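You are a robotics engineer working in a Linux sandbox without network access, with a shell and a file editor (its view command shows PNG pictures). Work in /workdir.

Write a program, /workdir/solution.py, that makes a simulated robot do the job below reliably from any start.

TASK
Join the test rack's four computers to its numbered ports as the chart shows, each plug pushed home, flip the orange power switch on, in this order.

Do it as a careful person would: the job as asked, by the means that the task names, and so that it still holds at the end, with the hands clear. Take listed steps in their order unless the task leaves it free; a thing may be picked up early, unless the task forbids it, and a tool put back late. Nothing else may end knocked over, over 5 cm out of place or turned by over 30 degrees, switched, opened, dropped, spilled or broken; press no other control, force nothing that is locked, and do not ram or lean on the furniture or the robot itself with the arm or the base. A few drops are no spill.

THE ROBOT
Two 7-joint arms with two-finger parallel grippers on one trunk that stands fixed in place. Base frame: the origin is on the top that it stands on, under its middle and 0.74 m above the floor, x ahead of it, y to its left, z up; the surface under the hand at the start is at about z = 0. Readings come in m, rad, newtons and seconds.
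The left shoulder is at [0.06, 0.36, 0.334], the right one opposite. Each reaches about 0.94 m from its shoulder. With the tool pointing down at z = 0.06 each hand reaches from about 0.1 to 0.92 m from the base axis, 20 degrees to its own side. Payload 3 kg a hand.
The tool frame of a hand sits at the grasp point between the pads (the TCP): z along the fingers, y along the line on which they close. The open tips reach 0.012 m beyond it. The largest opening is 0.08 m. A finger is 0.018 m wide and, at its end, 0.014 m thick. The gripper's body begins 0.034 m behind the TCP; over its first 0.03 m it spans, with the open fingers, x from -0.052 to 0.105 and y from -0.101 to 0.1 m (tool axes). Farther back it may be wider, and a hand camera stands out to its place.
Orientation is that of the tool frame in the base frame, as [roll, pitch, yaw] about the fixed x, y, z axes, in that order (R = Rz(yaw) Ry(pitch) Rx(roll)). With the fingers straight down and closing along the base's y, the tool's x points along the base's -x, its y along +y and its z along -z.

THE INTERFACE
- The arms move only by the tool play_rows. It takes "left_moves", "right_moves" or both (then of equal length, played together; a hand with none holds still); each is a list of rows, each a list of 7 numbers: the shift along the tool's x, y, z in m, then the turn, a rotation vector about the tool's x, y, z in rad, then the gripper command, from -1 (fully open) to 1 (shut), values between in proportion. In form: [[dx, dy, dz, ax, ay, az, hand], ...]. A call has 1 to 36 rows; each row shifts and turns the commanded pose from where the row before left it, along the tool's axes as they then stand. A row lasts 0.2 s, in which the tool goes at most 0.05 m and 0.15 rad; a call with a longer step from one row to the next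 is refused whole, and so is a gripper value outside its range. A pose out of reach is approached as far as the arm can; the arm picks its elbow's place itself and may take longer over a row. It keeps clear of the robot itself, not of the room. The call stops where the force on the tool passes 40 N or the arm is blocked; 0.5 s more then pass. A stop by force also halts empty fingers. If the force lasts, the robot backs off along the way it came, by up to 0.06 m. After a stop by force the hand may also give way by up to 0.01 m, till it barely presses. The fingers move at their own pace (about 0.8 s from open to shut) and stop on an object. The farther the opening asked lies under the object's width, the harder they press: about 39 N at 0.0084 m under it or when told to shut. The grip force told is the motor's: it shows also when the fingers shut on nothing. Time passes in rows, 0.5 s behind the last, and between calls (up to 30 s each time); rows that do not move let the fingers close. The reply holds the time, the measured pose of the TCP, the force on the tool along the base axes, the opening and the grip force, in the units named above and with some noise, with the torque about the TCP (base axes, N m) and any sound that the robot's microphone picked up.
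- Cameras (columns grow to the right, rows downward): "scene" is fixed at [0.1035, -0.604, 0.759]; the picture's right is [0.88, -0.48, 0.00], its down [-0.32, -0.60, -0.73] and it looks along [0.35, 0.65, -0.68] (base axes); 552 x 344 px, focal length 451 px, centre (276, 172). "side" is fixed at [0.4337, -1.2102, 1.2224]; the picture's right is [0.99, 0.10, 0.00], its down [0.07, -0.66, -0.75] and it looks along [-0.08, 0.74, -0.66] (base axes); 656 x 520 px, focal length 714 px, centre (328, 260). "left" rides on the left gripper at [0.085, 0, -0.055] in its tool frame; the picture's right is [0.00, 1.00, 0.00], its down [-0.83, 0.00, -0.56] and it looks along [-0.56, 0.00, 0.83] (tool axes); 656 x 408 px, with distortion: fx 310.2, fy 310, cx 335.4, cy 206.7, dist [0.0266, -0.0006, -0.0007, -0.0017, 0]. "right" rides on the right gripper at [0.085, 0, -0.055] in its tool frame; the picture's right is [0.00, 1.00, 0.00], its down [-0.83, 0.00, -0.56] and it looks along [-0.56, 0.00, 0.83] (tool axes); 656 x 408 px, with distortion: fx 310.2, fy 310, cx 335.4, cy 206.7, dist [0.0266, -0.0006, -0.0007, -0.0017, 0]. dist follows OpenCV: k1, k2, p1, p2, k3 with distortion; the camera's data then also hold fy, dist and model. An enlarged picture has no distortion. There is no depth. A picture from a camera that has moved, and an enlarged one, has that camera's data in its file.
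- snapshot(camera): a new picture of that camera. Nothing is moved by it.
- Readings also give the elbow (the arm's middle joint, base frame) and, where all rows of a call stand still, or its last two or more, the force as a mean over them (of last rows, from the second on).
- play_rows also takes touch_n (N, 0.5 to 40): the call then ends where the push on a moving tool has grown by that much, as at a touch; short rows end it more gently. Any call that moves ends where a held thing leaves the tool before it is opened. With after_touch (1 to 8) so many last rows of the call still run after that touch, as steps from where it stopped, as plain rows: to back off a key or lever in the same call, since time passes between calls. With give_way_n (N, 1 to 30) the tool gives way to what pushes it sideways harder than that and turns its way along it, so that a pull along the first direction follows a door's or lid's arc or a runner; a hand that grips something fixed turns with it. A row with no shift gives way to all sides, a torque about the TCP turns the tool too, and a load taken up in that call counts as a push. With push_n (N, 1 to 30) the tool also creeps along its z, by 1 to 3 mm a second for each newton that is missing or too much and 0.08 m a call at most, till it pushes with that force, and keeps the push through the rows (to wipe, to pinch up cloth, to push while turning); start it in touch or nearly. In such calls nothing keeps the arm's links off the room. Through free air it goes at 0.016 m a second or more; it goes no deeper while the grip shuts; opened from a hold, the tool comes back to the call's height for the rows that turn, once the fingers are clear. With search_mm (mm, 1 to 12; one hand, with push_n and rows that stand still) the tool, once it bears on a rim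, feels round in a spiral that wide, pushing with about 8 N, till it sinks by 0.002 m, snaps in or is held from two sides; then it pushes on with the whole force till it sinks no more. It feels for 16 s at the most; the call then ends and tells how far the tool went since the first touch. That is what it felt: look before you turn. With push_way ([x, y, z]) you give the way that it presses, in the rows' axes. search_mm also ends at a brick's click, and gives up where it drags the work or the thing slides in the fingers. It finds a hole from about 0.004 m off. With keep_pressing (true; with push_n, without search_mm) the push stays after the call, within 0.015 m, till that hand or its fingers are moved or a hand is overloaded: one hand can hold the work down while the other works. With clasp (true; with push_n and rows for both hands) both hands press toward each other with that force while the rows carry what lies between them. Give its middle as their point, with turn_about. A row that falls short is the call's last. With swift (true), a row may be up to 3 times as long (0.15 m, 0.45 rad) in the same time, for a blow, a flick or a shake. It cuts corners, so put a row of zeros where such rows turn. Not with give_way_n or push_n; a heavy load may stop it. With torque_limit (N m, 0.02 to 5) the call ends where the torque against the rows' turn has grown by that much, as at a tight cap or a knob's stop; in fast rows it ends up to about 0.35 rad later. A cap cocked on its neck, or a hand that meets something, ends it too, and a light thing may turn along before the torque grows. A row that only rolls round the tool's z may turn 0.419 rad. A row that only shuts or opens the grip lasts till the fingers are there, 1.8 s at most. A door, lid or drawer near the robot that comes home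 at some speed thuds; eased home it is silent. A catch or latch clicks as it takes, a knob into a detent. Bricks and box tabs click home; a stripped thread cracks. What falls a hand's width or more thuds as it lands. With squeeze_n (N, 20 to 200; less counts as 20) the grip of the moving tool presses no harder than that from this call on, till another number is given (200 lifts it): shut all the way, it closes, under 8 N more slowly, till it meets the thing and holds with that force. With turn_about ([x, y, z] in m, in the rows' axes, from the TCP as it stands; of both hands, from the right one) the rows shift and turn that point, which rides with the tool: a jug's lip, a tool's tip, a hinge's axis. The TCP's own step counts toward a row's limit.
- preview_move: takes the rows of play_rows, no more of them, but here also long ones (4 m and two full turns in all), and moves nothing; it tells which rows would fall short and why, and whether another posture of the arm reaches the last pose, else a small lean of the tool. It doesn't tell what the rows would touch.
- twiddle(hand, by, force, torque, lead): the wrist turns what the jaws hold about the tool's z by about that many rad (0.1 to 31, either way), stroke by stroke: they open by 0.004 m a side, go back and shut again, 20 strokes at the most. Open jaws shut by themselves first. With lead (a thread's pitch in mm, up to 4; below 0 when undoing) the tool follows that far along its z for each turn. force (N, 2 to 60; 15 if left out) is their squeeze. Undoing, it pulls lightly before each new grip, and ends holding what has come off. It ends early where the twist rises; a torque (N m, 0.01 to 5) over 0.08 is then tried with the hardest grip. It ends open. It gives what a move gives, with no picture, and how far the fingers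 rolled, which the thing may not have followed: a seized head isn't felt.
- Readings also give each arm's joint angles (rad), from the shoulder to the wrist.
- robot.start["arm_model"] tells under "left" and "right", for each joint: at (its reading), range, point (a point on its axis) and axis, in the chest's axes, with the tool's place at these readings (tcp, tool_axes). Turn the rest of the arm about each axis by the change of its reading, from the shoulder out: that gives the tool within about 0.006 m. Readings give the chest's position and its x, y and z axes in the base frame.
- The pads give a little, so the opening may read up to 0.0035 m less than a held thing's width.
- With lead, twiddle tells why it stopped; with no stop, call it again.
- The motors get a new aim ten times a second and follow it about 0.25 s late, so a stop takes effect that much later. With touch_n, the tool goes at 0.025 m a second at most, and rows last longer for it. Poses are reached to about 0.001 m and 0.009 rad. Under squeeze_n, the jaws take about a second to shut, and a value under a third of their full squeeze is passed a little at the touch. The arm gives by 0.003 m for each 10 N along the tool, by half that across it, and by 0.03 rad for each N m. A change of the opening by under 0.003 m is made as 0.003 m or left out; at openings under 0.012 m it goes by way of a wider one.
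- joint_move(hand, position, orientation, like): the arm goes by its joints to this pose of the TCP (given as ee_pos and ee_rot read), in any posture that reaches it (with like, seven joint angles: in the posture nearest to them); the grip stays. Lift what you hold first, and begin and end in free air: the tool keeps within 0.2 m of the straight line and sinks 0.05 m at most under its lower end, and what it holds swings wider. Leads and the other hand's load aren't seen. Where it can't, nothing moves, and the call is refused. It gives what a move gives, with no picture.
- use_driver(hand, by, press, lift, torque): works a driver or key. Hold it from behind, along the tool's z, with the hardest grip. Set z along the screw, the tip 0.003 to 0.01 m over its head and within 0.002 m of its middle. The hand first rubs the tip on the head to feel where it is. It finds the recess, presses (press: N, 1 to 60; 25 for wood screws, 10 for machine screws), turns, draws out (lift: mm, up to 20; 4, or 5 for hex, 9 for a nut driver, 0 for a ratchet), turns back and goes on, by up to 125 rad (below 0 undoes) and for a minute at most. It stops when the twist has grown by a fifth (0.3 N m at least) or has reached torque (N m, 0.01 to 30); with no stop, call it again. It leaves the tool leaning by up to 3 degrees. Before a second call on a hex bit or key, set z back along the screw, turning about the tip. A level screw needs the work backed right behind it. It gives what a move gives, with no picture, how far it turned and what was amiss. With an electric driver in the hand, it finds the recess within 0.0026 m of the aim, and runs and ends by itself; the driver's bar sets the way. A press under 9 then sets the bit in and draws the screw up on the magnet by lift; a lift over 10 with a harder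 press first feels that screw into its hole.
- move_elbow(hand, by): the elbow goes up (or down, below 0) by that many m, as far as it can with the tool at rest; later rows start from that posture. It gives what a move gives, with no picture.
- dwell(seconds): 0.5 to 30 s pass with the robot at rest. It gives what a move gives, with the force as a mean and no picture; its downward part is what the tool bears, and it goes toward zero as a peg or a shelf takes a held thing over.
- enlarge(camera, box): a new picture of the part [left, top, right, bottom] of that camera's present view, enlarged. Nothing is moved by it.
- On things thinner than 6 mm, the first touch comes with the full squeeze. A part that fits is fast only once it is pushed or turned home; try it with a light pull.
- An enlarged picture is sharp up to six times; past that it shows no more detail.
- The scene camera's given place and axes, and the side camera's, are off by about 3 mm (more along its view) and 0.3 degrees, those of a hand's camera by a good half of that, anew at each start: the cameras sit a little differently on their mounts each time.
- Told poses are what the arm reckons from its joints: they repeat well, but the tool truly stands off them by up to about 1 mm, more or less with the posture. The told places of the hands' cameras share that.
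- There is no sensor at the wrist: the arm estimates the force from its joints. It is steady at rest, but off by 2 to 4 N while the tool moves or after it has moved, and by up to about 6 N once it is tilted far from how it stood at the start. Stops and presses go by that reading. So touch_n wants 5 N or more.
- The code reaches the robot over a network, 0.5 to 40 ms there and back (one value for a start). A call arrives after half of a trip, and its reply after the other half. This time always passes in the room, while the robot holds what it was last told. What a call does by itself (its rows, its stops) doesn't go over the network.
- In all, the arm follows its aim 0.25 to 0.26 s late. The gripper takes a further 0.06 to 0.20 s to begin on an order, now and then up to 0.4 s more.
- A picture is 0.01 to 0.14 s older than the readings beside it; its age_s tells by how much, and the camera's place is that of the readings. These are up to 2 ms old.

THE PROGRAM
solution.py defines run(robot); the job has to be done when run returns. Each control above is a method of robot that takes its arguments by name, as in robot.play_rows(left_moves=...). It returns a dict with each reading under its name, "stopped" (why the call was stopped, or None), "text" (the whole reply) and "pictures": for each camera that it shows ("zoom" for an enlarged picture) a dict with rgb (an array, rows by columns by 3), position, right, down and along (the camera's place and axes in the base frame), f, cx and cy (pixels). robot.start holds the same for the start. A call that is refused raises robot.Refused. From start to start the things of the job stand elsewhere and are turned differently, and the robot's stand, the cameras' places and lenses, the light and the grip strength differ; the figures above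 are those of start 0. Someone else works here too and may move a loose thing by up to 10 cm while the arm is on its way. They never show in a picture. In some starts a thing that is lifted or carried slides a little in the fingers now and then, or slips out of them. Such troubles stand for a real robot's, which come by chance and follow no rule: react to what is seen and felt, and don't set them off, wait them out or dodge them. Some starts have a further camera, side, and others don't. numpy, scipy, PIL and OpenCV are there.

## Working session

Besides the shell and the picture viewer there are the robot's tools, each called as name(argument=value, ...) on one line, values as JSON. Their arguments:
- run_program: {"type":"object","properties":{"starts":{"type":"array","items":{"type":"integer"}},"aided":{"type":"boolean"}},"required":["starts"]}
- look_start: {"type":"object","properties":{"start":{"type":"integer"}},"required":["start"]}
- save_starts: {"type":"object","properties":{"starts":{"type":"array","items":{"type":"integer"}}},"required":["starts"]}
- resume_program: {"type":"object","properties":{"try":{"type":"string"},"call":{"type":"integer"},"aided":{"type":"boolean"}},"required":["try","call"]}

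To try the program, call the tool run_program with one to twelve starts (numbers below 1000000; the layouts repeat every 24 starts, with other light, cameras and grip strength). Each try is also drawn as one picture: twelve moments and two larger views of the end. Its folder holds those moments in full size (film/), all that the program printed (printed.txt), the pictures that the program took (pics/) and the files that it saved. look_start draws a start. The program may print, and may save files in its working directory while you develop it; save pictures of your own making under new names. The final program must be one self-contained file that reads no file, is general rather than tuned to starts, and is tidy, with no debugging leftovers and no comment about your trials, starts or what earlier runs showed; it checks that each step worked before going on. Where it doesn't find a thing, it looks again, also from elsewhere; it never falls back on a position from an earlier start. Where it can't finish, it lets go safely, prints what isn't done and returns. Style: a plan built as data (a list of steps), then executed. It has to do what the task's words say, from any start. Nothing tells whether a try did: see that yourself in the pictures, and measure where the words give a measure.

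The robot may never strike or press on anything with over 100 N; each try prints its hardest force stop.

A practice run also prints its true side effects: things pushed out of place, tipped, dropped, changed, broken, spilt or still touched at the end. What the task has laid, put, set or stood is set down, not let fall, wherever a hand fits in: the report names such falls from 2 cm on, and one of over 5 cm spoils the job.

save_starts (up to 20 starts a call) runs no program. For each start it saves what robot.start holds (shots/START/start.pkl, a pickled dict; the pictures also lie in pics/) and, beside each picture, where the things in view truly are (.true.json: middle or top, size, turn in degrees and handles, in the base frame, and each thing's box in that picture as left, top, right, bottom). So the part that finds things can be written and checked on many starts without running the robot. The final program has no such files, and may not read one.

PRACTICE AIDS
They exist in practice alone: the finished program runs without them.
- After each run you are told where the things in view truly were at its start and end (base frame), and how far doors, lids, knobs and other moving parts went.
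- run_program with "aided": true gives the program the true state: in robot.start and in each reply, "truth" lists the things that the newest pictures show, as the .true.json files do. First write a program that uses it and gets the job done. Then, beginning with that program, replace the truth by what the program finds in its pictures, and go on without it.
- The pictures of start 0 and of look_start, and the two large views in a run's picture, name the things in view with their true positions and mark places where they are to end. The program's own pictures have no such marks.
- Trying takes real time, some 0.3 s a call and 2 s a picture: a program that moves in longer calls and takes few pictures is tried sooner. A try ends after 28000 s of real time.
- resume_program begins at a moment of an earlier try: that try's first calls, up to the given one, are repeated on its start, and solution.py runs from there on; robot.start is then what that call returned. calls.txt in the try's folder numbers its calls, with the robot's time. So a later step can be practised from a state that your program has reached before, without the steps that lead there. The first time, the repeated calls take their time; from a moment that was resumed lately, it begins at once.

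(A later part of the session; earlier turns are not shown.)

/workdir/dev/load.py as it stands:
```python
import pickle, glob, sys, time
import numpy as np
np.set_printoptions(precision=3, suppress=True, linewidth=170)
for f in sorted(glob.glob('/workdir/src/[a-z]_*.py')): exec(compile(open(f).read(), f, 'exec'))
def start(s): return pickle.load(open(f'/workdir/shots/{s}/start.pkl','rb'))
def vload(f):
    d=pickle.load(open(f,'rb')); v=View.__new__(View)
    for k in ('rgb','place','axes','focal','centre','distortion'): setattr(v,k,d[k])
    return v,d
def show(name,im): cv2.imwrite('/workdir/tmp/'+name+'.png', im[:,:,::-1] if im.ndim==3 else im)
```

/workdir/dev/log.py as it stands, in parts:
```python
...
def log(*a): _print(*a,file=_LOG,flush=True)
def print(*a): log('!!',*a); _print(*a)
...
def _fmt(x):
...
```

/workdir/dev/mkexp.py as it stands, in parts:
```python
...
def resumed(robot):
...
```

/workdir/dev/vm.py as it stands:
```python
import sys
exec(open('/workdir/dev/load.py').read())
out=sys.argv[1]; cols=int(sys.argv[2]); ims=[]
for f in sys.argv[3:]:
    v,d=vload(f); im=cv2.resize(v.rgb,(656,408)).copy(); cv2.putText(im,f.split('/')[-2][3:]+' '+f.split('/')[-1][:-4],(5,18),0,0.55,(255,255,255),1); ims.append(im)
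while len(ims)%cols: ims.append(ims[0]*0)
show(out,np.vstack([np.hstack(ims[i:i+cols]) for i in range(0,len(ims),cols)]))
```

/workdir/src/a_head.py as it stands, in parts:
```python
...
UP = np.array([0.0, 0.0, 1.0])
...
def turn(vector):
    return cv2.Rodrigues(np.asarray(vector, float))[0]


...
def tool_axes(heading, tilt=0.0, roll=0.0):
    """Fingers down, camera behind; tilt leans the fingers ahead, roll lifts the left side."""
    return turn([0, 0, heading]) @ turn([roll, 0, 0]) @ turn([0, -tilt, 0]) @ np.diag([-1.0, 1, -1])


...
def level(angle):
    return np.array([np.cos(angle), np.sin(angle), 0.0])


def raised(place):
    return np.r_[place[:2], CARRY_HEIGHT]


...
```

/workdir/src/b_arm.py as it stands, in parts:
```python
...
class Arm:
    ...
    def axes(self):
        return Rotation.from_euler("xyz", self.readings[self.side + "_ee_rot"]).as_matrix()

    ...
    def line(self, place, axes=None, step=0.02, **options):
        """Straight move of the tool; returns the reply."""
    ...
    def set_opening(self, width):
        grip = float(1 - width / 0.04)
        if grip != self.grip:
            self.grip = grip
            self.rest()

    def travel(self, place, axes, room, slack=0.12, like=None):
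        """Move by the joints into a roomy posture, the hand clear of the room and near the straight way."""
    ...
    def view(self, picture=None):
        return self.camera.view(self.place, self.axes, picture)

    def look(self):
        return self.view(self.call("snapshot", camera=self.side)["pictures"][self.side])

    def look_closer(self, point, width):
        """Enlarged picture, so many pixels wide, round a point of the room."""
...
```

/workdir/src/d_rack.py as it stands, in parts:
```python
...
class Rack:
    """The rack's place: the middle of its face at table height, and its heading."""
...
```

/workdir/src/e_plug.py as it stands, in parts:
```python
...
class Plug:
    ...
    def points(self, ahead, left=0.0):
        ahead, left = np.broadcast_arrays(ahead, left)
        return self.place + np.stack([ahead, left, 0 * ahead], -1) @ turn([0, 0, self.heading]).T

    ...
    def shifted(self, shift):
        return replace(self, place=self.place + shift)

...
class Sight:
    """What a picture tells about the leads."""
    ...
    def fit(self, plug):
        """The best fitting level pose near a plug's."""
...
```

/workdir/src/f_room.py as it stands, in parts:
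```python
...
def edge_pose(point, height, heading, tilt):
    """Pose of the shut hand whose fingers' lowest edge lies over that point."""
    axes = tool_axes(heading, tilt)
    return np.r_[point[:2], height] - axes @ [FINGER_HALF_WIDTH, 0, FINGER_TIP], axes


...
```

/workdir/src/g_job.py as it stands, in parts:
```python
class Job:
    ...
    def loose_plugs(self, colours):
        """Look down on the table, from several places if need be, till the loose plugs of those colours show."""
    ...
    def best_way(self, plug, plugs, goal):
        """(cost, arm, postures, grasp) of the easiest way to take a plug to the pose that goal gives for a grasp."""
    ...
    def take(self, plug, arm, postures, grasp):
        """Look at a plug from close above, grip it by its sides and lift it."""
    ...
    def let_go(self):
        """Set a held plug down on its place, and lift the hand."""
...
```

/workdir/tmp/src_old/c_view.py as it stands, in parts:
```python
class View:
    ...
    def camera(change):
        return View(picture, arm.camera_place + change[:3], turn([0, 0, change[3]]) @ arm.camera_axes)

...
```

```bash
cd /workdir && grep -n "snapshot" runs/021_start34/calls.txt | awk '$2>375 && $2<386'; cat > dev/e16.py <<'E'
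def run(robot):
    job=resumed(robot); arm=job.arm; job.rack=rack=Rack(np.array([0.41535,0.06407,0]),-0.0008)
    job.seated={1: 'yellow', 8: 'blue', 9: 'green', 0: 'red', 2: 'yellow'}
    def find():
        ps=job.loose_plugs(['green']); return [p for p in ps if p.colour=='green'][0],ps
    def sides(p):
        for tilt in (0.15,-1.0):
            ax=tool_axes(p.heading-np.pi/2, tilt)
            cam=arm.camera.view(np.zeros(3),ax)
            place=p.place-0.22*cam.axes[2]-cam.place
            try:
                arm.travel(place,ax,job.room); arm.look_closer(p.place,120)
            except Trouble as e: print(e)
    p,ps=find(); sides(p)
E
python dev/mkexp.py dev/e16.py 34
```

```text
237:237 381.0 s snapshot
240:240 385.3 s snapshot
```

resume_program(try="021_start34", call=237, aided=true)

```text
start 34: the program ran to its end; ended at 388 s after 8 calls; force stops 0; side effects: none; picture: runs/023_start34/film.png
truly, at the start (base frame, m): red patch lead middle [0.289, 0.208, 0.003]; red plug middle [0.22, 0.1, 0.006], turned 158.0 degrees; red plug middle [0.261, 0.083, 0.006], turned 157.0 degrees; yellow patch lead middle [0.375, 0.224, 0.003]; yellow plug middle [0.333, 0.107, 0.006], turned 164.0 degrees; yellow plug middle [0.375, 0.094, 0.006], turned 164.0 degrees; green patch lead middle [0.159, -0.148, 0.003]; green plug middle [0.2, -0.027, 0.006], turned -29.0 degrees; green plug middle [0.239, -0.048, 0.006], turned -29.0 degrees; blue patch lead middle [0.329, -0.187, 0.003]; blue plug middle [0.309, -0.074, 0.006], turned -3.0 degrees; blue plug middle [0.353, -0.077, 0.006], turned -3.0 degrees; orange power switch middle [0.436, -0.021, 0.089], slid to 0.0 (shut 0.0, open 0.016); patch chart middle [0.625, 0.008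, 0.187], turned -91.0 degrees; air station hood middle [0.325, -0.32, 0.032], turned -90.0 degrees; air station base middle [0.325, -0.32, 0.024], turned -90.0 degrees
truly, at the end (base frame, m): red patch lead middle [0.243, 0.289, 0.012]; red plug middle [0.208, 0.145, 0.006], turned -174.0 degrees; red plug middle [0.405, 0.281, 0.048], turned -90.0 degrees; yellow patch lead middle [0.3, 0.228, 0.026]; yellow plug middle [0.404, 0.145, 0.048], turned -90.0 degrees; yellow plug middle [0.404, 0.211, 0.048], turned -90.0 degrees; green patch lead middle [0.254, -0.14, 0.025]; green plug middle [0.404, -0.151, 0.048], turned -90.0 degrees; green plug middle [0.238, 0.003, 0.007], turned 1.0 degrees; blue patch lead middle [0.3, -0.167, 0.014]; blue plug middle [0.264, -0.059, 0.006], turned 7.0 degrees; blue plug middle [0.404, -0.081, 0.048], turned -90.0 degrees; orange power switch middle [0.436, -0.021, 0.089], slid to 0.0 (shut 0.0, open 0.016); patch chart middle [0.625, 0.008, 0.187], turned -91.0 degrees; air station hood middle [0.325, -0.32, 0.032], turned -90.0 degrees; air station base middle [0.325, -0.32, 0.024], turned -90.0 degrees
truly, parts that move: orange power switch slides from 0 (shut) to 16 (open) mm: 0 at the start, 0 to 0 on the way, 0 at the end
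```

```bash
cd /workdir && cat runs/022_start34/log.txt | cut -c1-200; python dev/vm.py m 3 runs/022_start34/v*.pkl
```

```text
cat: runs/022_start34/log.txt: No such file or directory
Traceback (most recent call last):
  File "/workdir/dev/vm.py", line 5, in <module>
    v,d=vload(f); im=cv2.resize(v.rgb,(656,408)).copy(); cv2.putText(im,f.split('/')[-2][3:]+' '+f.split('/')[-1][:-4],(5,18),0,0.55,(255,255,255),1); ims.append(im)
        ~~~~~^^^
  File "<string>", line 7, in vload
FileNotFoundError: [Errno 2] No such file or directory: 'runs/022_start34/v*.pkl'
```

View /workdir/tmp/m.png

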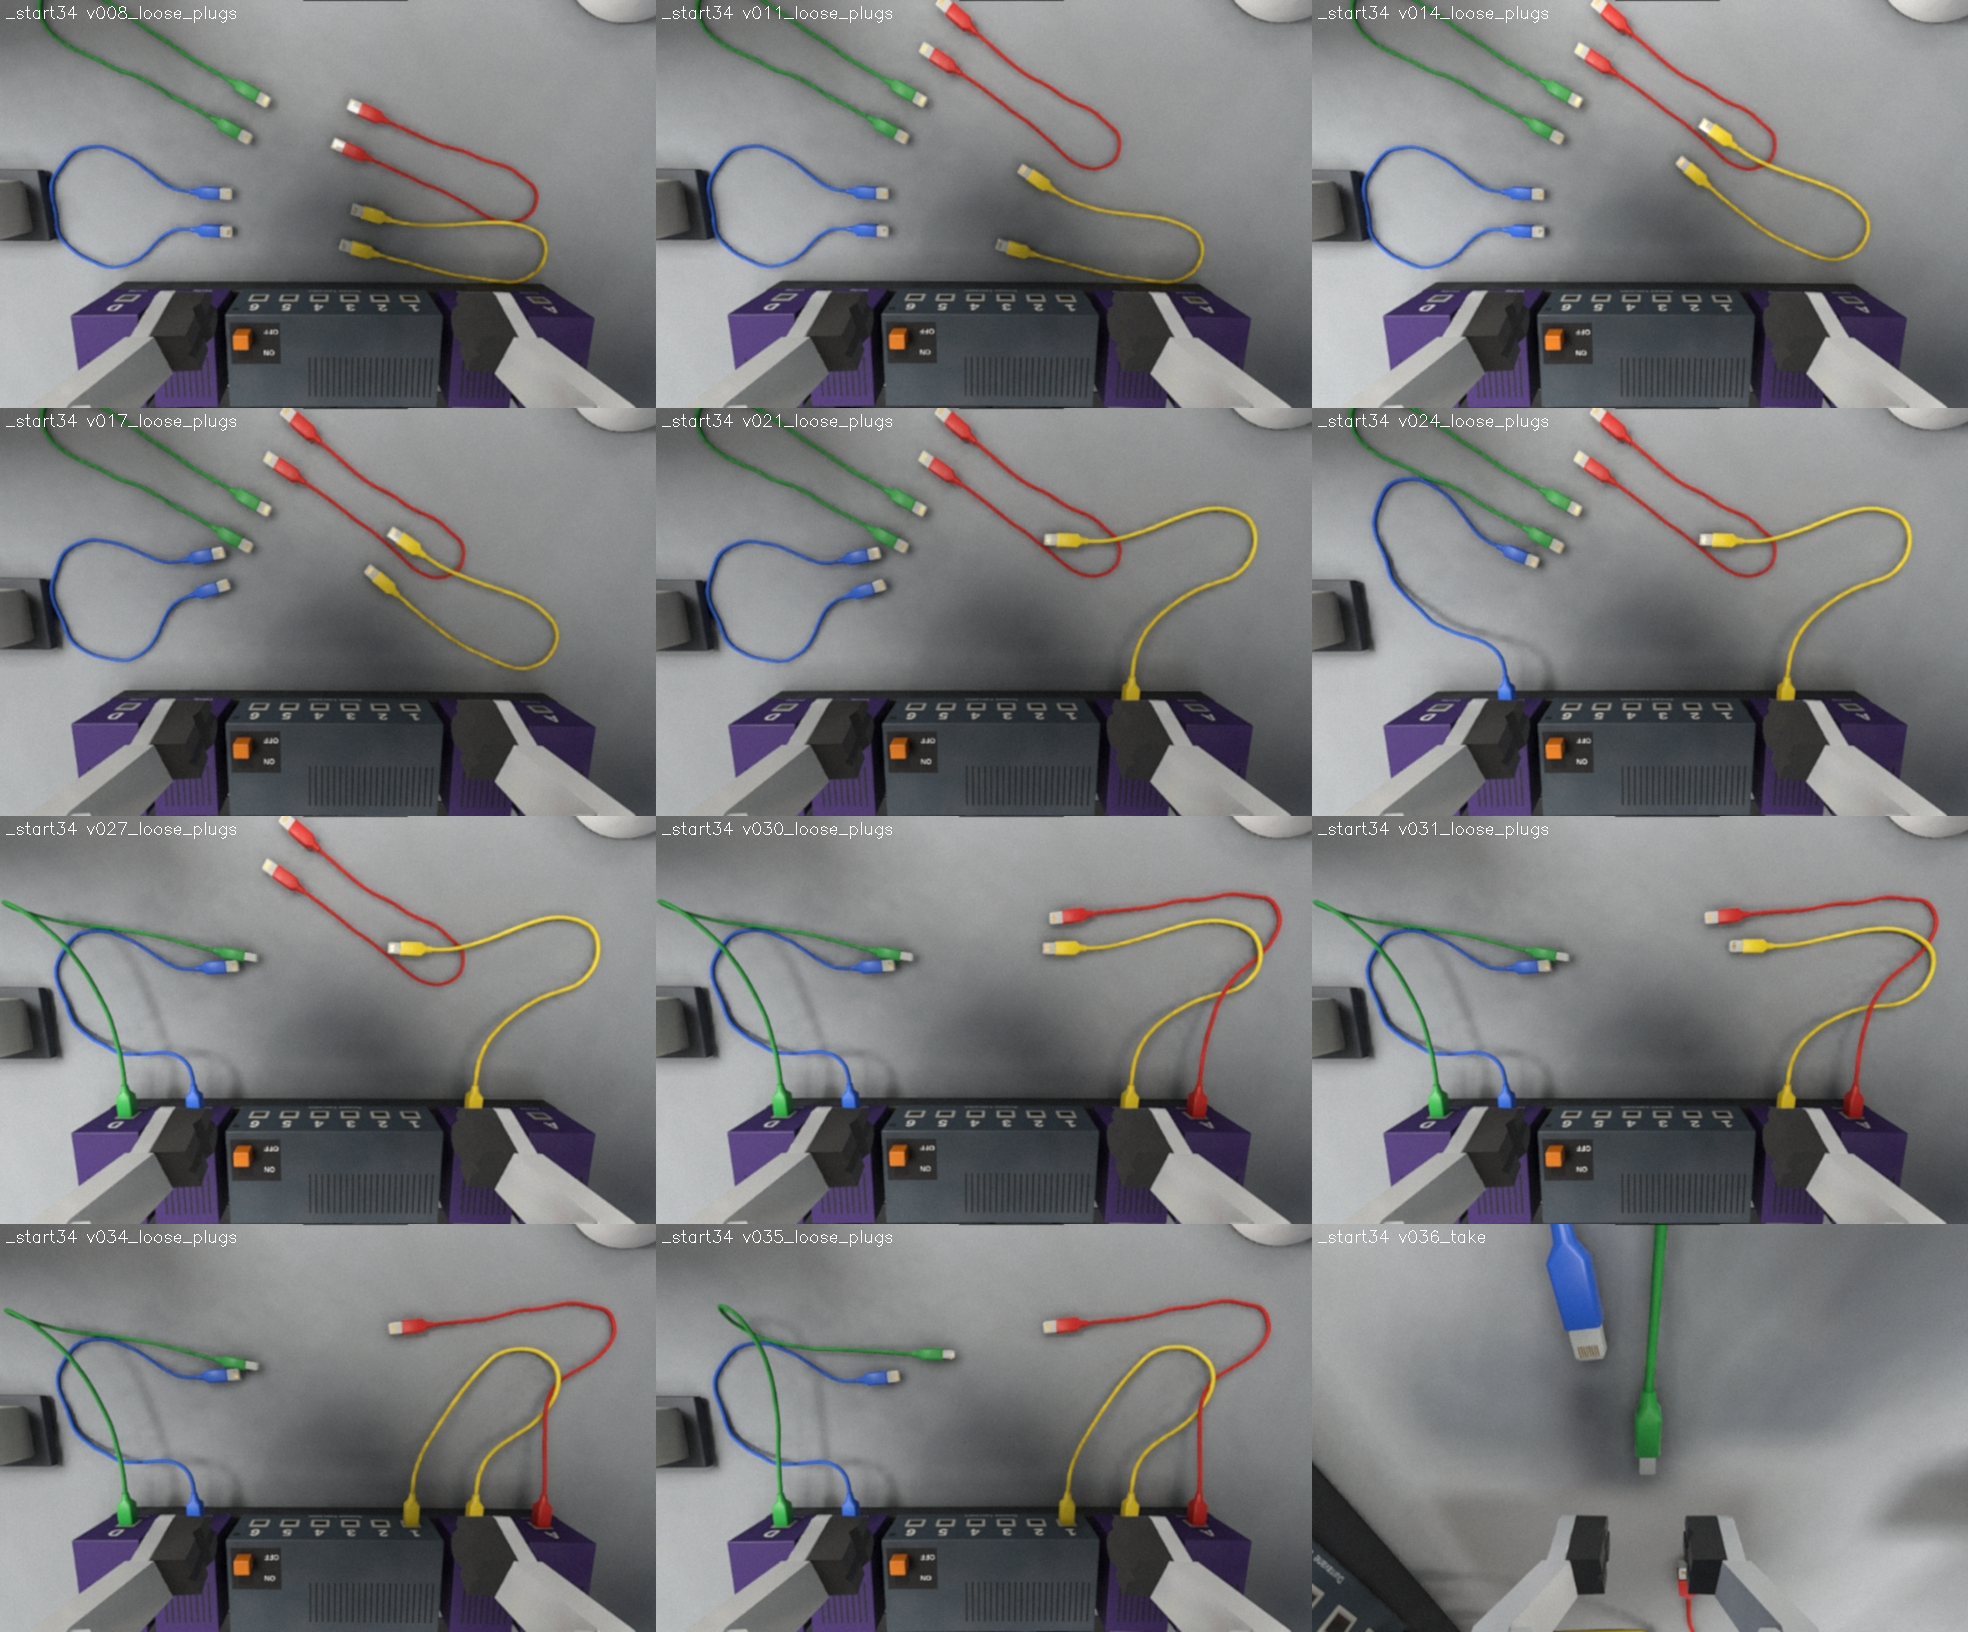

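```bash
cd /workdir && cat runs/023_start34/log.txt | cut -c1-120; python dev/vm.py m 2 runs/023_start34/v*run.pkl
```

```text
  382 r dwell 315.2 63.9 270.2 F 0 1 -0 w79.8  
  383 r joint 315.1 63.9 270.2 F 0 1 -0 w79.8 [0.2, 0.1, 0.7, 2.1, 0.3, 1.2, 0.8] 
  384 r play_ 315.1 63.9 270.2 F 0 1 -0 w79.8  
  PIC v000_loose_plugs b(404,-81,48|0,89) b(264,-59,6|97,90) g(404,-151,48|0,89) g(238,3,7|91,90) r(405,281,48|0,90) r(2
< loose_plugs [b(264,-60|97|0.96) g(238,2|89|0.82) r(208,144|-84|0.96)]
  386 r joint 179.9 2.0 125.0 F -0 2 0 w79.8 [0.6, -0.1, 0.7, 2.8, -0.3, 0.4, 1.6] 
  PIC v001_sides b(404,-81,48|0,89) b(264,-59,6|97,90) g(404,-151,48|0,89) g(238,3,7|91,90) r(405,281,48|0,90) r(208,145
  388 r joint 324.0 0.5 107.1 F -2 0 0 w79.8 [0.1, 0.6, 0.6, 2.1, 0.3, 1.3, 0.6] 
  PIC v002_sides b(404,-81,48|0,89) b(264,-59,6|97,90) g(404,-151,48|0,89) g(238,3,7|91,90) r(405,281,48|0,90) r(208,145Traceback (most recent call last):
  File "/workdir/dev/vm.py", line 5, in <module>
    v,d=vload(f); im=cv2.resize(v.rgb,(656,408)).copy(); cv2.putText(im,f.split('/')[-2][3:]+' '+f.split('/')[-1][:-4],(5,18),0,0.55,(255,255,255),1); ims.append(im)
        ~~~~~^^^
  File "<string>", line 7, in vload
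FileNotFoundError: [Errno 2] No such file or directory: 'runs/023_start34/v*run.pkl'
```

View /workdir/tmp/m.png

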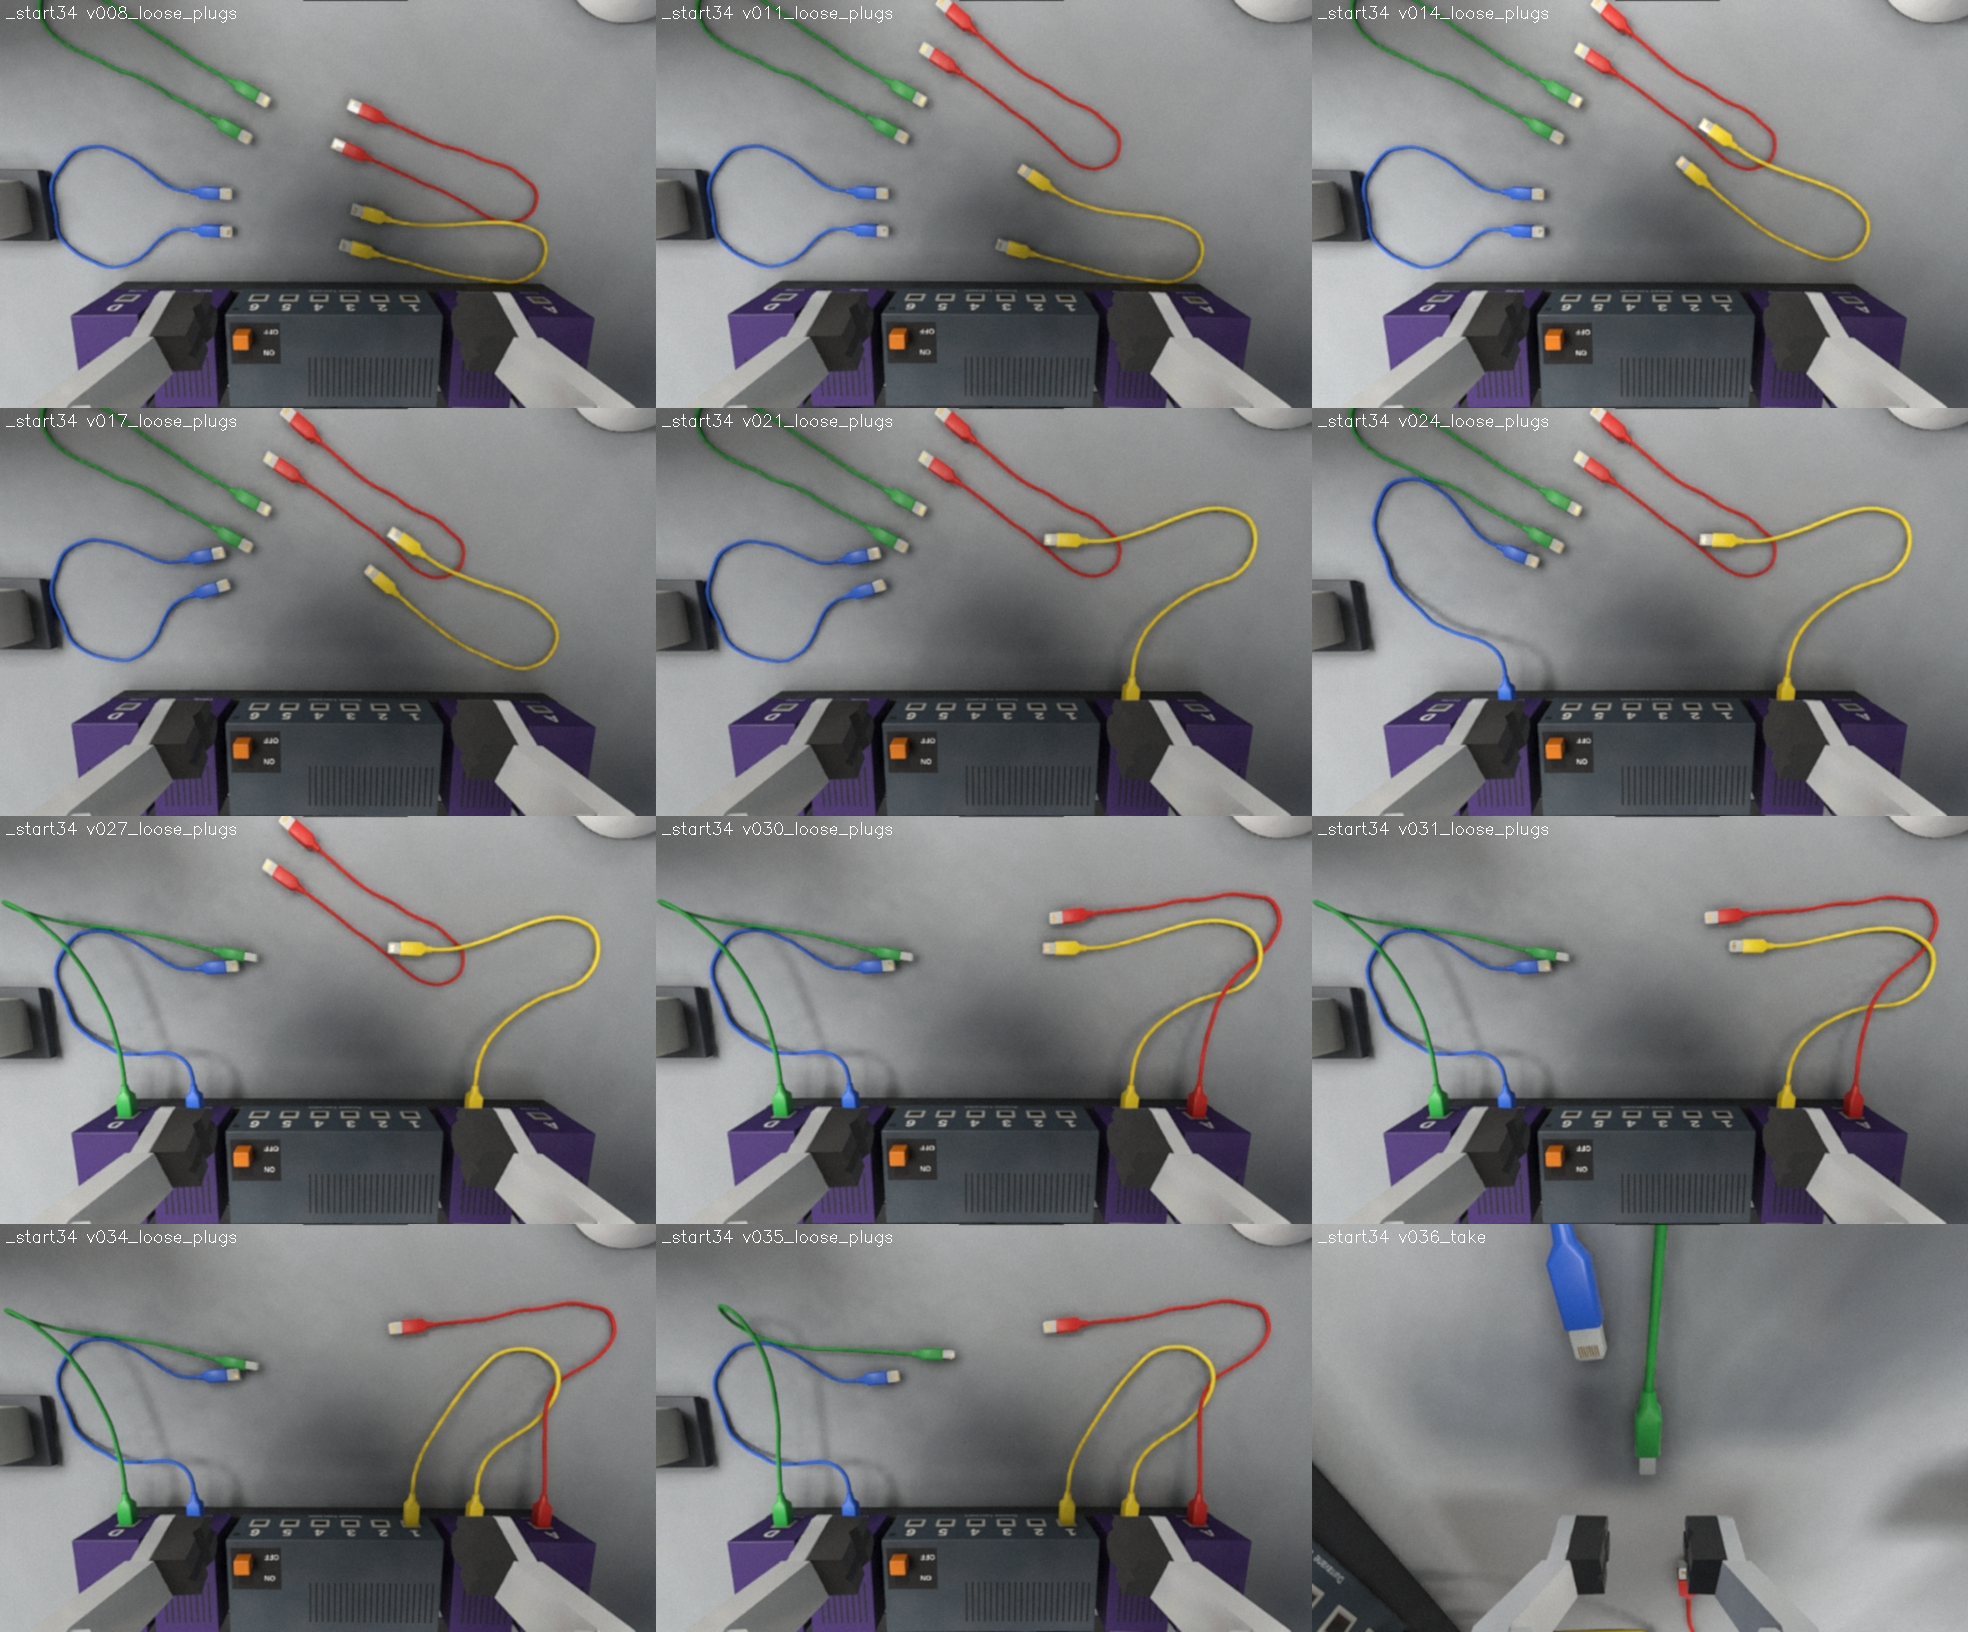

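```bash
cd /workdir && sed -i '2a import os\nif os.path.exists("/workdir/tmp/"+sys.argv[1]+".png"): os.remove("/workdir/tmp/"+sys.argv[1]+".png")' dev/vm.py && python dev/vm.py m 2 runs/023_start34/v*sides.pkl
```

```text
(no output)
```

View /workdir/tmp/m.png

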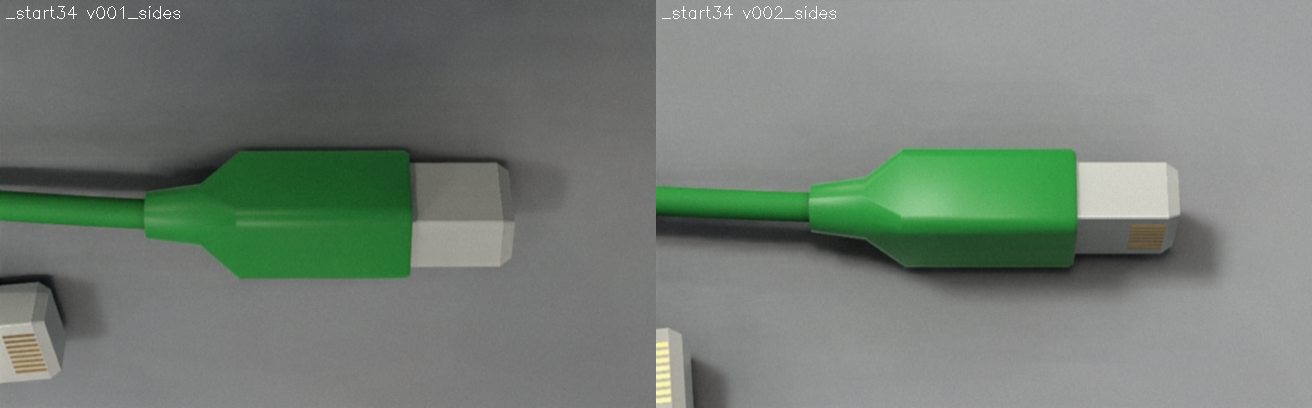

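```bash
cd /workdir && cat > dev/e16.py <<'E'
def run(robot):
    job=resumed(robot); arm=job.arm; job.rack=rack=Rack(np.array([0.41535,0.06407,0]),-0.0008)
    job.seated={1: 'yellow', 8: 'blue', 9: 'green', 0: 'red', 2: 'yellow'}
    def find():
        ps=job.loose_plugs(['green']); return [p for p in ps if p.colour=='green'][0],ps
    p,ps=find()
    heading=p.heading+np.pi/2; ahead=level(heading)
    def pose(pt,h):
        pl,ax=edge_pose(pt,h,heading,0.15); return pl,ax@turn(np.pi*UP)
    arm.set_opening(0)
    pl,ax=pose(p.points(0.002),0.014)
    arm.travel(raised(pl),ax,job.room)
    q=Sight(arm.look()).fit(replace(p,place=p.place+0.001*UP)); log('refit',_fmt(q))
    mid=q.points(0.002)
    pl,ax=pose(mid,0.014)
    arm.line(pl+0.008*UP); arm.line(pl-0.004*UP,step=0.002,touch_n=5)
    top=arm.aim.copy(); log('touch at',top-pl)
    R=np.hypot(.006,.014); a0=-np.arctan2(.006,.014)
    for a in np.linspace(a0,0.9,6)[1:]:
        arm.line(top+R*(np.sin(a)-np.sin(a0))*ahead+R*(np.cos(a)-np.cos(a0))*UP,step=0.002)
        arm.look()
    arm.line(arm.aim+0.004*ahead); arm.line(raised(arm.aim))
    p,ps=find(); arm.look_closer(p.place,110)
E
python dev/mkexp.py dev/e16.py 34
```

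```text
(no output)
```

resume_program(try="021_start34", call=237, aided=true)

```text
start 34: the program ran to its end; ended at 400 s after 25 calls; force stops 0; side effects: none; picture: runs/024_start34/film.png
truly, at the start (base frame, m): red patch lead middle [0.289, 0.208, 0.003]; red plug middle [0.22, 0.1, 0.006], turned 158.0 degrees; red plug middle [0.261, 0.083, 0.006], turned 157.0 degrees; yellow patch lead middle [0.375, 0.224, 0.003]; yellow plug middle [0.333, 0.107, 0.006], turned 164.0 degrees; yellow plug middle [0.375, 0.094, 0.006], turned 164.0 degrees; green patch lead middle [0.159, -0.148, 0.003]; green plug middle [0.2, -0.027, 0.006], turned -29.0 degrees; green plug middle [0.239, -0.048, 0.006], turned -29.0 degrees; blue patch lead middle [0.329, -0.187, 0.003]; blue plug middle [0.309, -0.074, 0.006], turned -3.0 degrees; blue plug middle [0.353, -0.077, 0.006], turned -3.0 degrees; orange power switch middle [0.436, -0.021, 0.089], slid to 0.0 (shut 0.0, open 0.016); patch chart middle [0.625, 0.008, 0.187], turned -91.0 degrees; air station hood middle [0.325, -0.32, 0.032], turned -90.0 degrees; air station base middle [0.325, -0.32, 0.024], turned -90.0 degrees
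truly, at the end (base frame, m): red patch lead middle [0.243, 0.289, 0.012]; red plug middle [0.208, 0.145, 0.006], turned -174.0 degrees; red plug middle [0.405, 0.281, 0.048], turned -90.0 degrees; yellow patch lead middle [0.3, 0.228, 0.026]; yellow plug middle [0.404, 0.145, 0.048], turned -90.0 degrees; yellow plug middle [0.404, 0.211, 0.048], turned -90.0 degrees; green patch lead middle [0.254, -0.139, 0.025]; green plug middle [0.404, -0.151, 0.048], turned -90.0 degrees; green plug middle [0.237, 0.003, 0.008], turned 1.0 degrees; blue patch lead middle [0.3, -0.167, 0.014]; blue plug middle [0.264, -0.059, 0.006], turned 7.0 degrees; blue plug middle [0.404, -0.081, 0.048], turned -90.0 degrees; orange power switch middle [0.436, -0.021, 0.089], slid to 0.0 (shut 0.0, open 0.016); patch chart middle [0.625, 0.008, 0.187], turned -91.0 degrees; air station hood middle [0.325, -0.32, 0.032], turned -90.0 degrees
truly, parts that move: orange power switch slides from 0 (shut) to 16 (open) mm: 0 at the start, 0 to 0 on the way, 0 at the end
```

```bash
cd /workdir && d=$(ls -d runs/* | tail -1); cat $d/log.txt | sed -E 's/ b\(.*g\(404[^)]*\)//; s/ r\(405.*//' | cut -c1-160; python dev/vm.py m 3 $(ls $d/v*.pkl | sed -n '2p;3p;5p;7p;8p;9p')
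```

```text
  382 r dwell 315.1 63.9 270.3 F 0 1 -0 w79.8  
  383 r joint 315.1 63.9 270.3 F 0 1 -0 w79.8 [0.2, 0.1, 0.7, 2.1, 0.3, 1.2, 0.8] 
  384 r play_ 315.0 63.9 270.3 F 0 1 -0 w79.8  
  PIC v000_loose_plugs g(238,3,7|91,90)
< loose_plugs [b(264,-60|97|0.96) g(238,2|89|0.82) r(208,144|-84|0.96)]
  385 r play_ 315.1 63.9 270.2 F -0 1 -0 w0.0  
  387 r joint 230.9 3.6 73.7 F 1 2 0 w0.0 [1.0, 0.2, 0.2, 2.7, 0.3, 0.4, 0.9] 
  PIC v001_run g(238,3,7|91,90)
refit g(238,2|90|0.97)
  388 r play_ 230.8 4.1 35.2 F -0 2 -1 w0.0  
  390 r play_ 231.1 4.5 27.4 F -0 0 2 w0.0  TOUCH
touch at [4.62337751e-04 6.48420550e-05 1.89803873e-04]
  391 r play_ 226.7 4.6 28.0 F -0 0 -2 w0.0  
  PIC v002_run g(237,3,8|91,90)
  392 r play_ 222.4 4.4 28.1 F 1 1 0 w0.0  
  PIC v003_run g(237,3,8|91,90)
  392 r play_ 219.0 4.9 26.9 F 1 1 -1 w0.0  
  PIC v004_run g(237,3,8|91,90)
  393 r play_ 215.5 5.0 25.3 F -0 2 0 w0.0  
  PIC v005_run g(237,3,8|91,90)
  394 r play_ 212.8 5.0 23.0 F -1 2 -0 w0.0  
  PIC v006_run g(237,3,8|91,90)
  395 r play_ 208.4 4.8 23.0 F 2 1 0 w0.0  
  396 r play_ 208.0 4.5 73.7 F -1 -0 -2 w0.0  
  398 r joint 315.3 64.0 269.9 F -1 1 -1 w0.0 [0.2, 0.1, 0.7, 2.1, 0.3, 1.2, 0.8] 
  400 r play_ 315.2 63.9 269.7 F -1 1 -2 w79.5  
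  PIC v007_loose_plugs g(237,3,8|91,90)
< loose_plugs [b(264,-59|97|0.95) g(237,2|91|0.85) r(209,144|-84|0.95)]
  PIC v008_run g(237,3,8|91,90)
```

View /workdir/tmp/m.png

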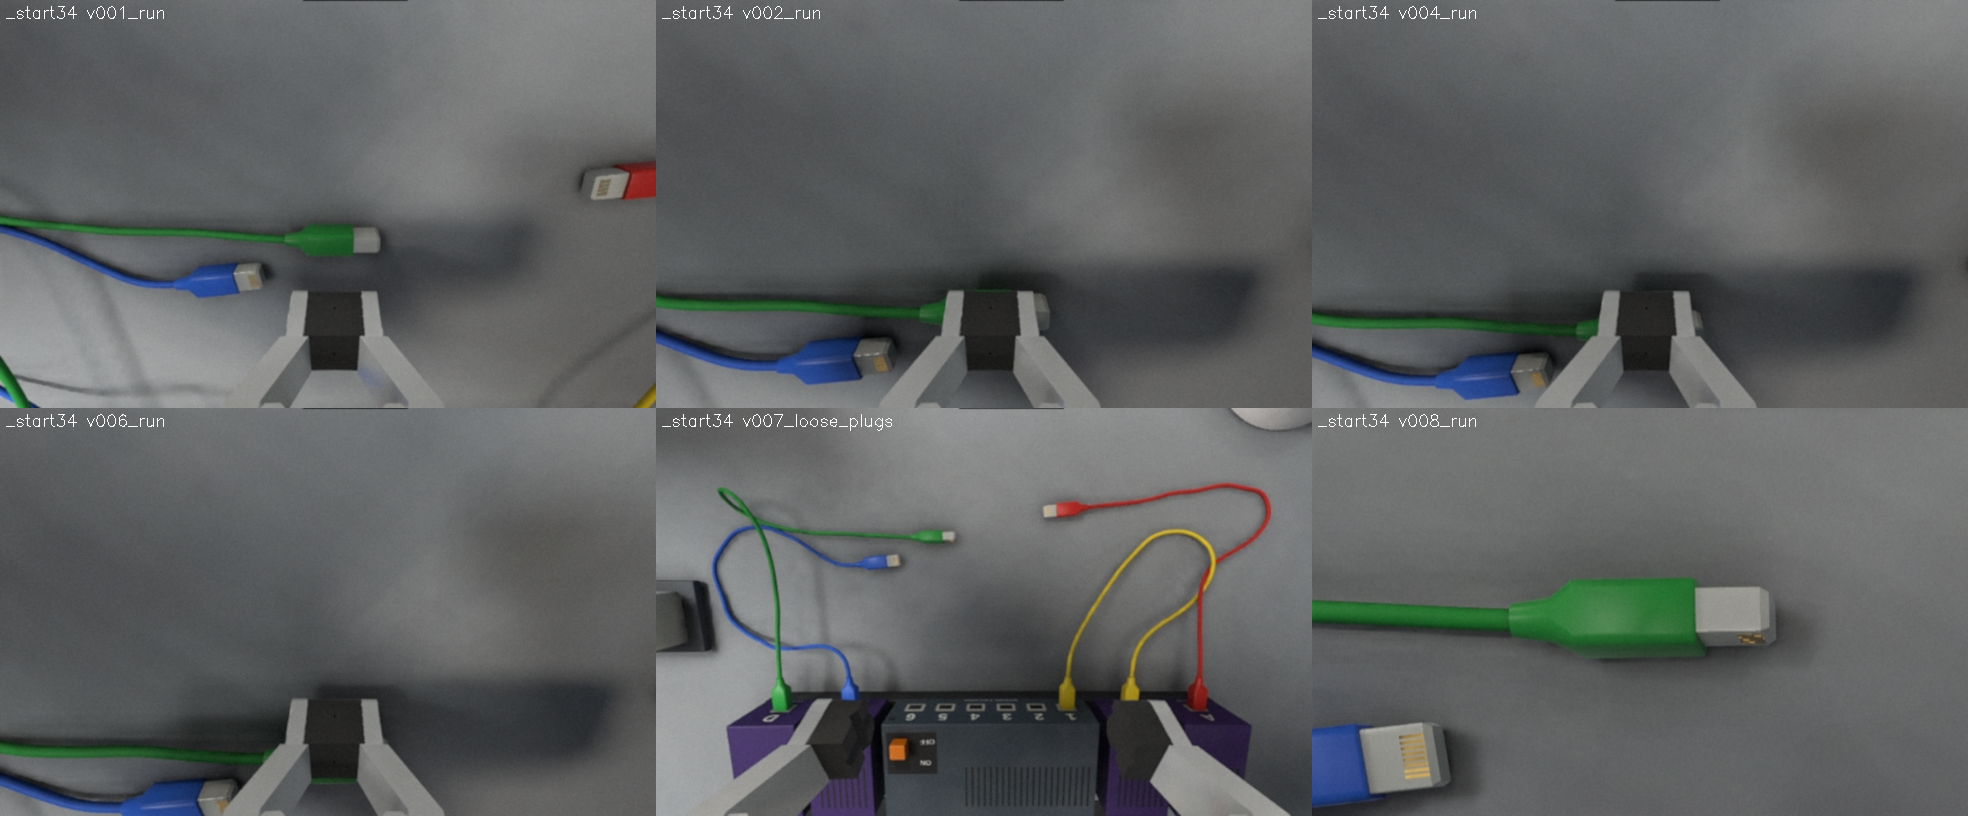

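```bash
cd /workdir && sed -i 's/arm.line(pl+0.008\*UP); arm.line(pl-0.004\*UP,step=0.002,touch_n=5)/arm.line(pl+0.008*UP); arm.line(pl-0.0025*UP,step=0.002)/' dev/e16.py && python dev/mkexp.py dev/e16.py 34
```

```text
(no output)
```

resume_program(try="021_start34", call=237, aided=true)

```text
start 34: the program ran to its end; ended at 400 s after 25 calls; force stops 0; side effects: none; picture: runs/025_start34/film.png
truly, at the start (base frame, m): red patch lead middle [0.289, 0.208, 0.003]; red plug middle [0.22, 0.1, 0.006], turned 158.0 degrees; red plug middle [0.261, 0.083, 0.006], turned 157.0 degrees; yellow patch lead middle [0.375, 0.224, 0.003]; yellow plug middle [0.333, 0.107, 0.006], turned 164.0 degrees; yellow plug middle [0.375, 0.094, 0.006], turned 164.0 degrees; green patch lead middle [0.159, -0.148, 0.003]; green plug middle [0.2, -0.027, 0.006], turned -29.0 degrees; green plug middle [0.239, -0.048, 0.006], turned -29.0 degrees; blue patch lead middle [0.329, -0.187, 0.003]; blue plug middle [0.309, -0.074, 0.006], turned -3.0 degrees; blue plug middle [0.353, -0.077, 0.006], turned -3.0 degrees; orange power switch middle [0.436, -0.021, 0.089], slid to 0.0 (shut 0.0, open 0.016); patch chart middle [0.625, 0.008, 0.187], turned -91.0 degrees; air station hood middle [0.325, -0.32, 0.032], turned -90.0 degrees; air station base middle [0.325, -0.32, 0.024], turned -90.0 degrees
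truly, at the end (base frame, m): red patch lead middle [0.243, 0.289, 0.012]; red plug middle [0.208, 0.145, 0.006], turned -174.0 degrees; red plug middle [0.405, 0.281, 0.048], turned -90.0 degrees; yellow patch lead middle [0.3, 0.228, 0.026]; yellow plug middle [0.404, 0.145, 0.048], turned -90.0 degrees; yellow plug middle [0.404, 0.211, 0.048], turned -90.0 degrees; green patch lead middle [0.254, -0.139, 0.025]; green plug middle [0.404, -0.151, 0.048], turned -90.0 degrees; green plug middle [0.239, 0.003, 0.008], turned 2.0 degrees; blue patch lead middle [0.3, -0.167, 0.014]; blue plug middle [0.264, -0.059, 0.006], turned 7.0 degrees; blue plug middle [0.404, -0.081, 0.048], turned -90.0 degrees; orange power switch middle [0.436, -0.021, 0.089], slid to 0.0 (shut 0.0, open 0.016); patch chart middle [0.625, 0.008, 0.187], turned -91.0 degrees
truly, parts that move: orange power switch slides from 0 (shut) to 16 (open) mm: 0 at the start, 0 to 0 on the way, 0 at the end
```

```bash
cd /workdir && d=$(ls -d runs/* | tail -1); cat $d/log.txt | sed -E 's/ b\(.*g\(404[^)]*\)//; s/ r\(405.*//' | cut -c1-160 | tail -22; python dev/vm.py m 3 $(ls $d/v*.pkl | sed -n '5p;8p;9p')
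```

```text
  PIC v001_run g(238,3,7|91,90)
refit g(238,2|90|0.96)
  388 r play_ 231.0 4.6 35.2 F 1 2 -1 w0.0  
  390 r play_ 230.9 4.7 27.2 F -2 -1 8 w0.0  
touch at [ 0.      0.     -0.0025]
  391 r play_ 227.8 4.8 28.1 F 0 -2 4 w0.0  
  PIC v002_run g(237,3,8|90,90)
  392 r play_ 222.9 4.9 27.7 F -0 -1 6 w0.0  
  PIC v003_run g(234,3,9|89,90)
  392 r play_ 218.8 4.8 26.3 F 1 1 0 w0.0  
  PIC v004_run g(232,3,9|91,90)
  393 r play_ 215.6 4.7 22.9 F 1 2 -0 w0.0  
  PIC v005_run g(238,3,9|92,90)
  394 r play_ 213.0 4.7 20.2 F 0 1 0 w0.0  
  PIC v006_run g(239,3,8|92,90)
  395 r play_ 208.2 4.8 20.1 F 3 1 -1 w0.0  
  396 r play_ 207.9 4.4 73.5 F -0 1 -1 w0.0  
  398 r joint 315.8 64.1 269.9 F -1 1 -1 w0.0 [0.2, 0.1, 0.7, 2.1, 0.3, 1.2, 0.8] 
  400 r play_ 315.6 64.4 270.1 F -1 1 0 w79.5  
  PIC v007_loose_plugs g(239,3,8|92,90)
< loose_plugs [b(264,-60|97|0.95) g(239,2|92|0.88) r(209,144|-85|0.96)]
  PIC v008_run g(239,3,8|92,90)
```

View /workdir/tmp/m.png

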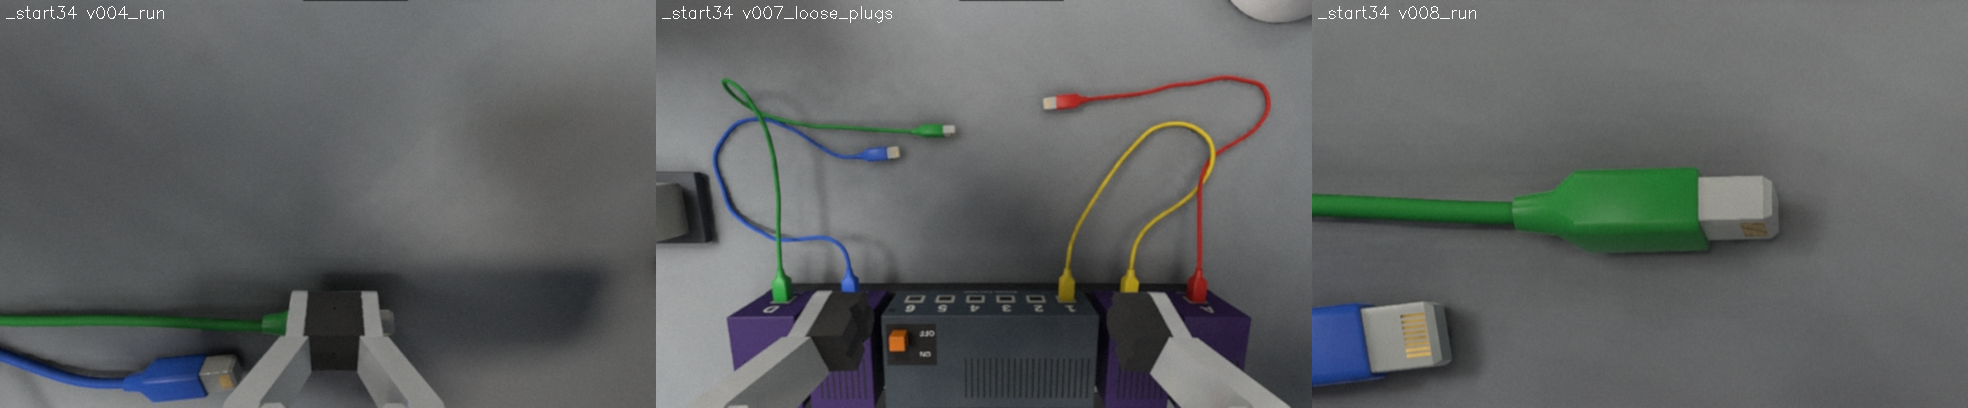

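```bash
cd /workdir && cat > dev/e17.py <<'E'
def run(robot):
    job=resumed(robot); arm=job.arm; job.rack=rack=Rack(np.array([0.41535,0.06407,0]),-0.0008)
    job.seated={1: 'yellow', 8: 'blue', 9: 'green', 0: 'red', 2: 'yellow'}
    job.wiring={'yellow':(1,2),'blue':(8,7),'green':(9,4),'red':(0,6)}
    def find():
        ps=job.loose_plugs(['green']); return [p for p in ps if p.colour=='green'][0],ps
    for far in ((0.175,0.06),(0.17,0.12),(0.17,0.18),(0.17,0.22)):
        p,ps=find()
        arm.look_closer(p.place,110)
        shift=(np.r_[far,0.006]-p.place)*[1,1,0]
        cost,*way=job.best_way(p,ps,lambda g:g.pose(p.shifted(shift)))
        try: job.take(p,*way)
        except Trouble as e: print(e, job.arm.opening)
        else:
            print('flat now'); job.let_go(); break
        pl,ax=job.set_down_at
        job.set_down_at=pl+shift,ax
        job.let_go()
    p,ps=find(); job.arm.look_closer(p.place,110)
E
python dev/mkexp.py dev/e17.py 34
```

```text
(no output)
```

resume_program(try="021_start34", call=237, aided=true)

```text
start 34: the program ran to its end; ended at 472 s after 77 calls; force stops 0; side effects: none; picture: runs/026_start34/film.png
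truly, at the start (base frame, m): red patch lead middle [0.289, 0.208, 0.003]; red plug middle [0.22, 0.1, 0.006], turned 158.0 degrees; red plug middle [0.261, 0.083, 0.006], turned 157.0 degrees; yellow patch lead middle [0.375, 0.224, 0.003]; yellow plug middle [0.333, 0.107, 0.006], turned 164.0 degrees; yellow plug middle [0.375, 0.094, 0.006], turned 164.0 degrees; green patch lead middle [0.159, -0.148, 0.003]; green plug middle [0.2, -0.027, 0.006], turned -29.0 degrees; green plug middle [0.239, -0.048, 0.006], turned -29.0 degrees; blue patch lead middle [0.329, -0.187, 0.003]; blue plug middle [0.309, -0.074, 0.006], turned -3.0 degrees; blue plug middle [0.353, -0.077, 0.006], turned -3.0 degrees; orange power switch middle [0.436, -0.021, 0.089], slid to 0.0 (shut 0.0, open 0.016); patch chart middle [0.625, 0.008, 0.187], turned -91.0 degrees; air station hood middle [0.325, -0.32, 0.032], turned -90.0 degrees; air station base middle [0.325, -0.32, 0.024], turned -90.0 degrees
truly, at the end (base frame, m): red patch lead middle [0.243, 0.289, 0.012]; red plug middle [0.208, 0.144, 0.006], turned -174.0 degrees; red plug middle [0.405, 0.281, 0.048], turned -90.0 degrees; yellow patch lead middle [0.3, 0.228, 0.026]; yellow plug middle [0.404, 0.145, 0.048], turned -90.0 degrees; yellow plug middle [0.404, 0.211, 0.048], turned -90.0 degrees; green patch lead middle [0.249, -0.037, 0.027]; green plug middle [0.404, -0.151, 0.048], turned -90.0 degrees; green plug middle [0.188, 0.153, 0.007], turned -166.0 degrees; blue patch lead middle [0.293, -0.165, 0.013]; blue plug middle [0.264, -0.059, 0.006], turned 0.0 degrees; blue plug middle [0.404, -0.081, 0.048], turned -90.0 degrees; orange power switch middle [0.436, -0.021, 0.089], slid to 0.0 (shut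 0.0, open 0.016); patch chart middle [0.625, 0.008, 0.187], turned -91.0 degrees
truly, parts that move: orange power switch slides from 0 (shut) to 16 (open) mm: 0 at the start, 0 to 0 on the way, 0 at the end
the green plug is not held by its sides 0.011
the green plug is not held by its sides 0.011
the green plug is not held by its sides 0.011
flat now
```

```bash
cd /workdir && d=$(ls -d runs/* | tail -1); python dev/vm.py m 4 $(ls $d/v*.pkl | grep -v take | tail -8)
```

```text
(no output)
```

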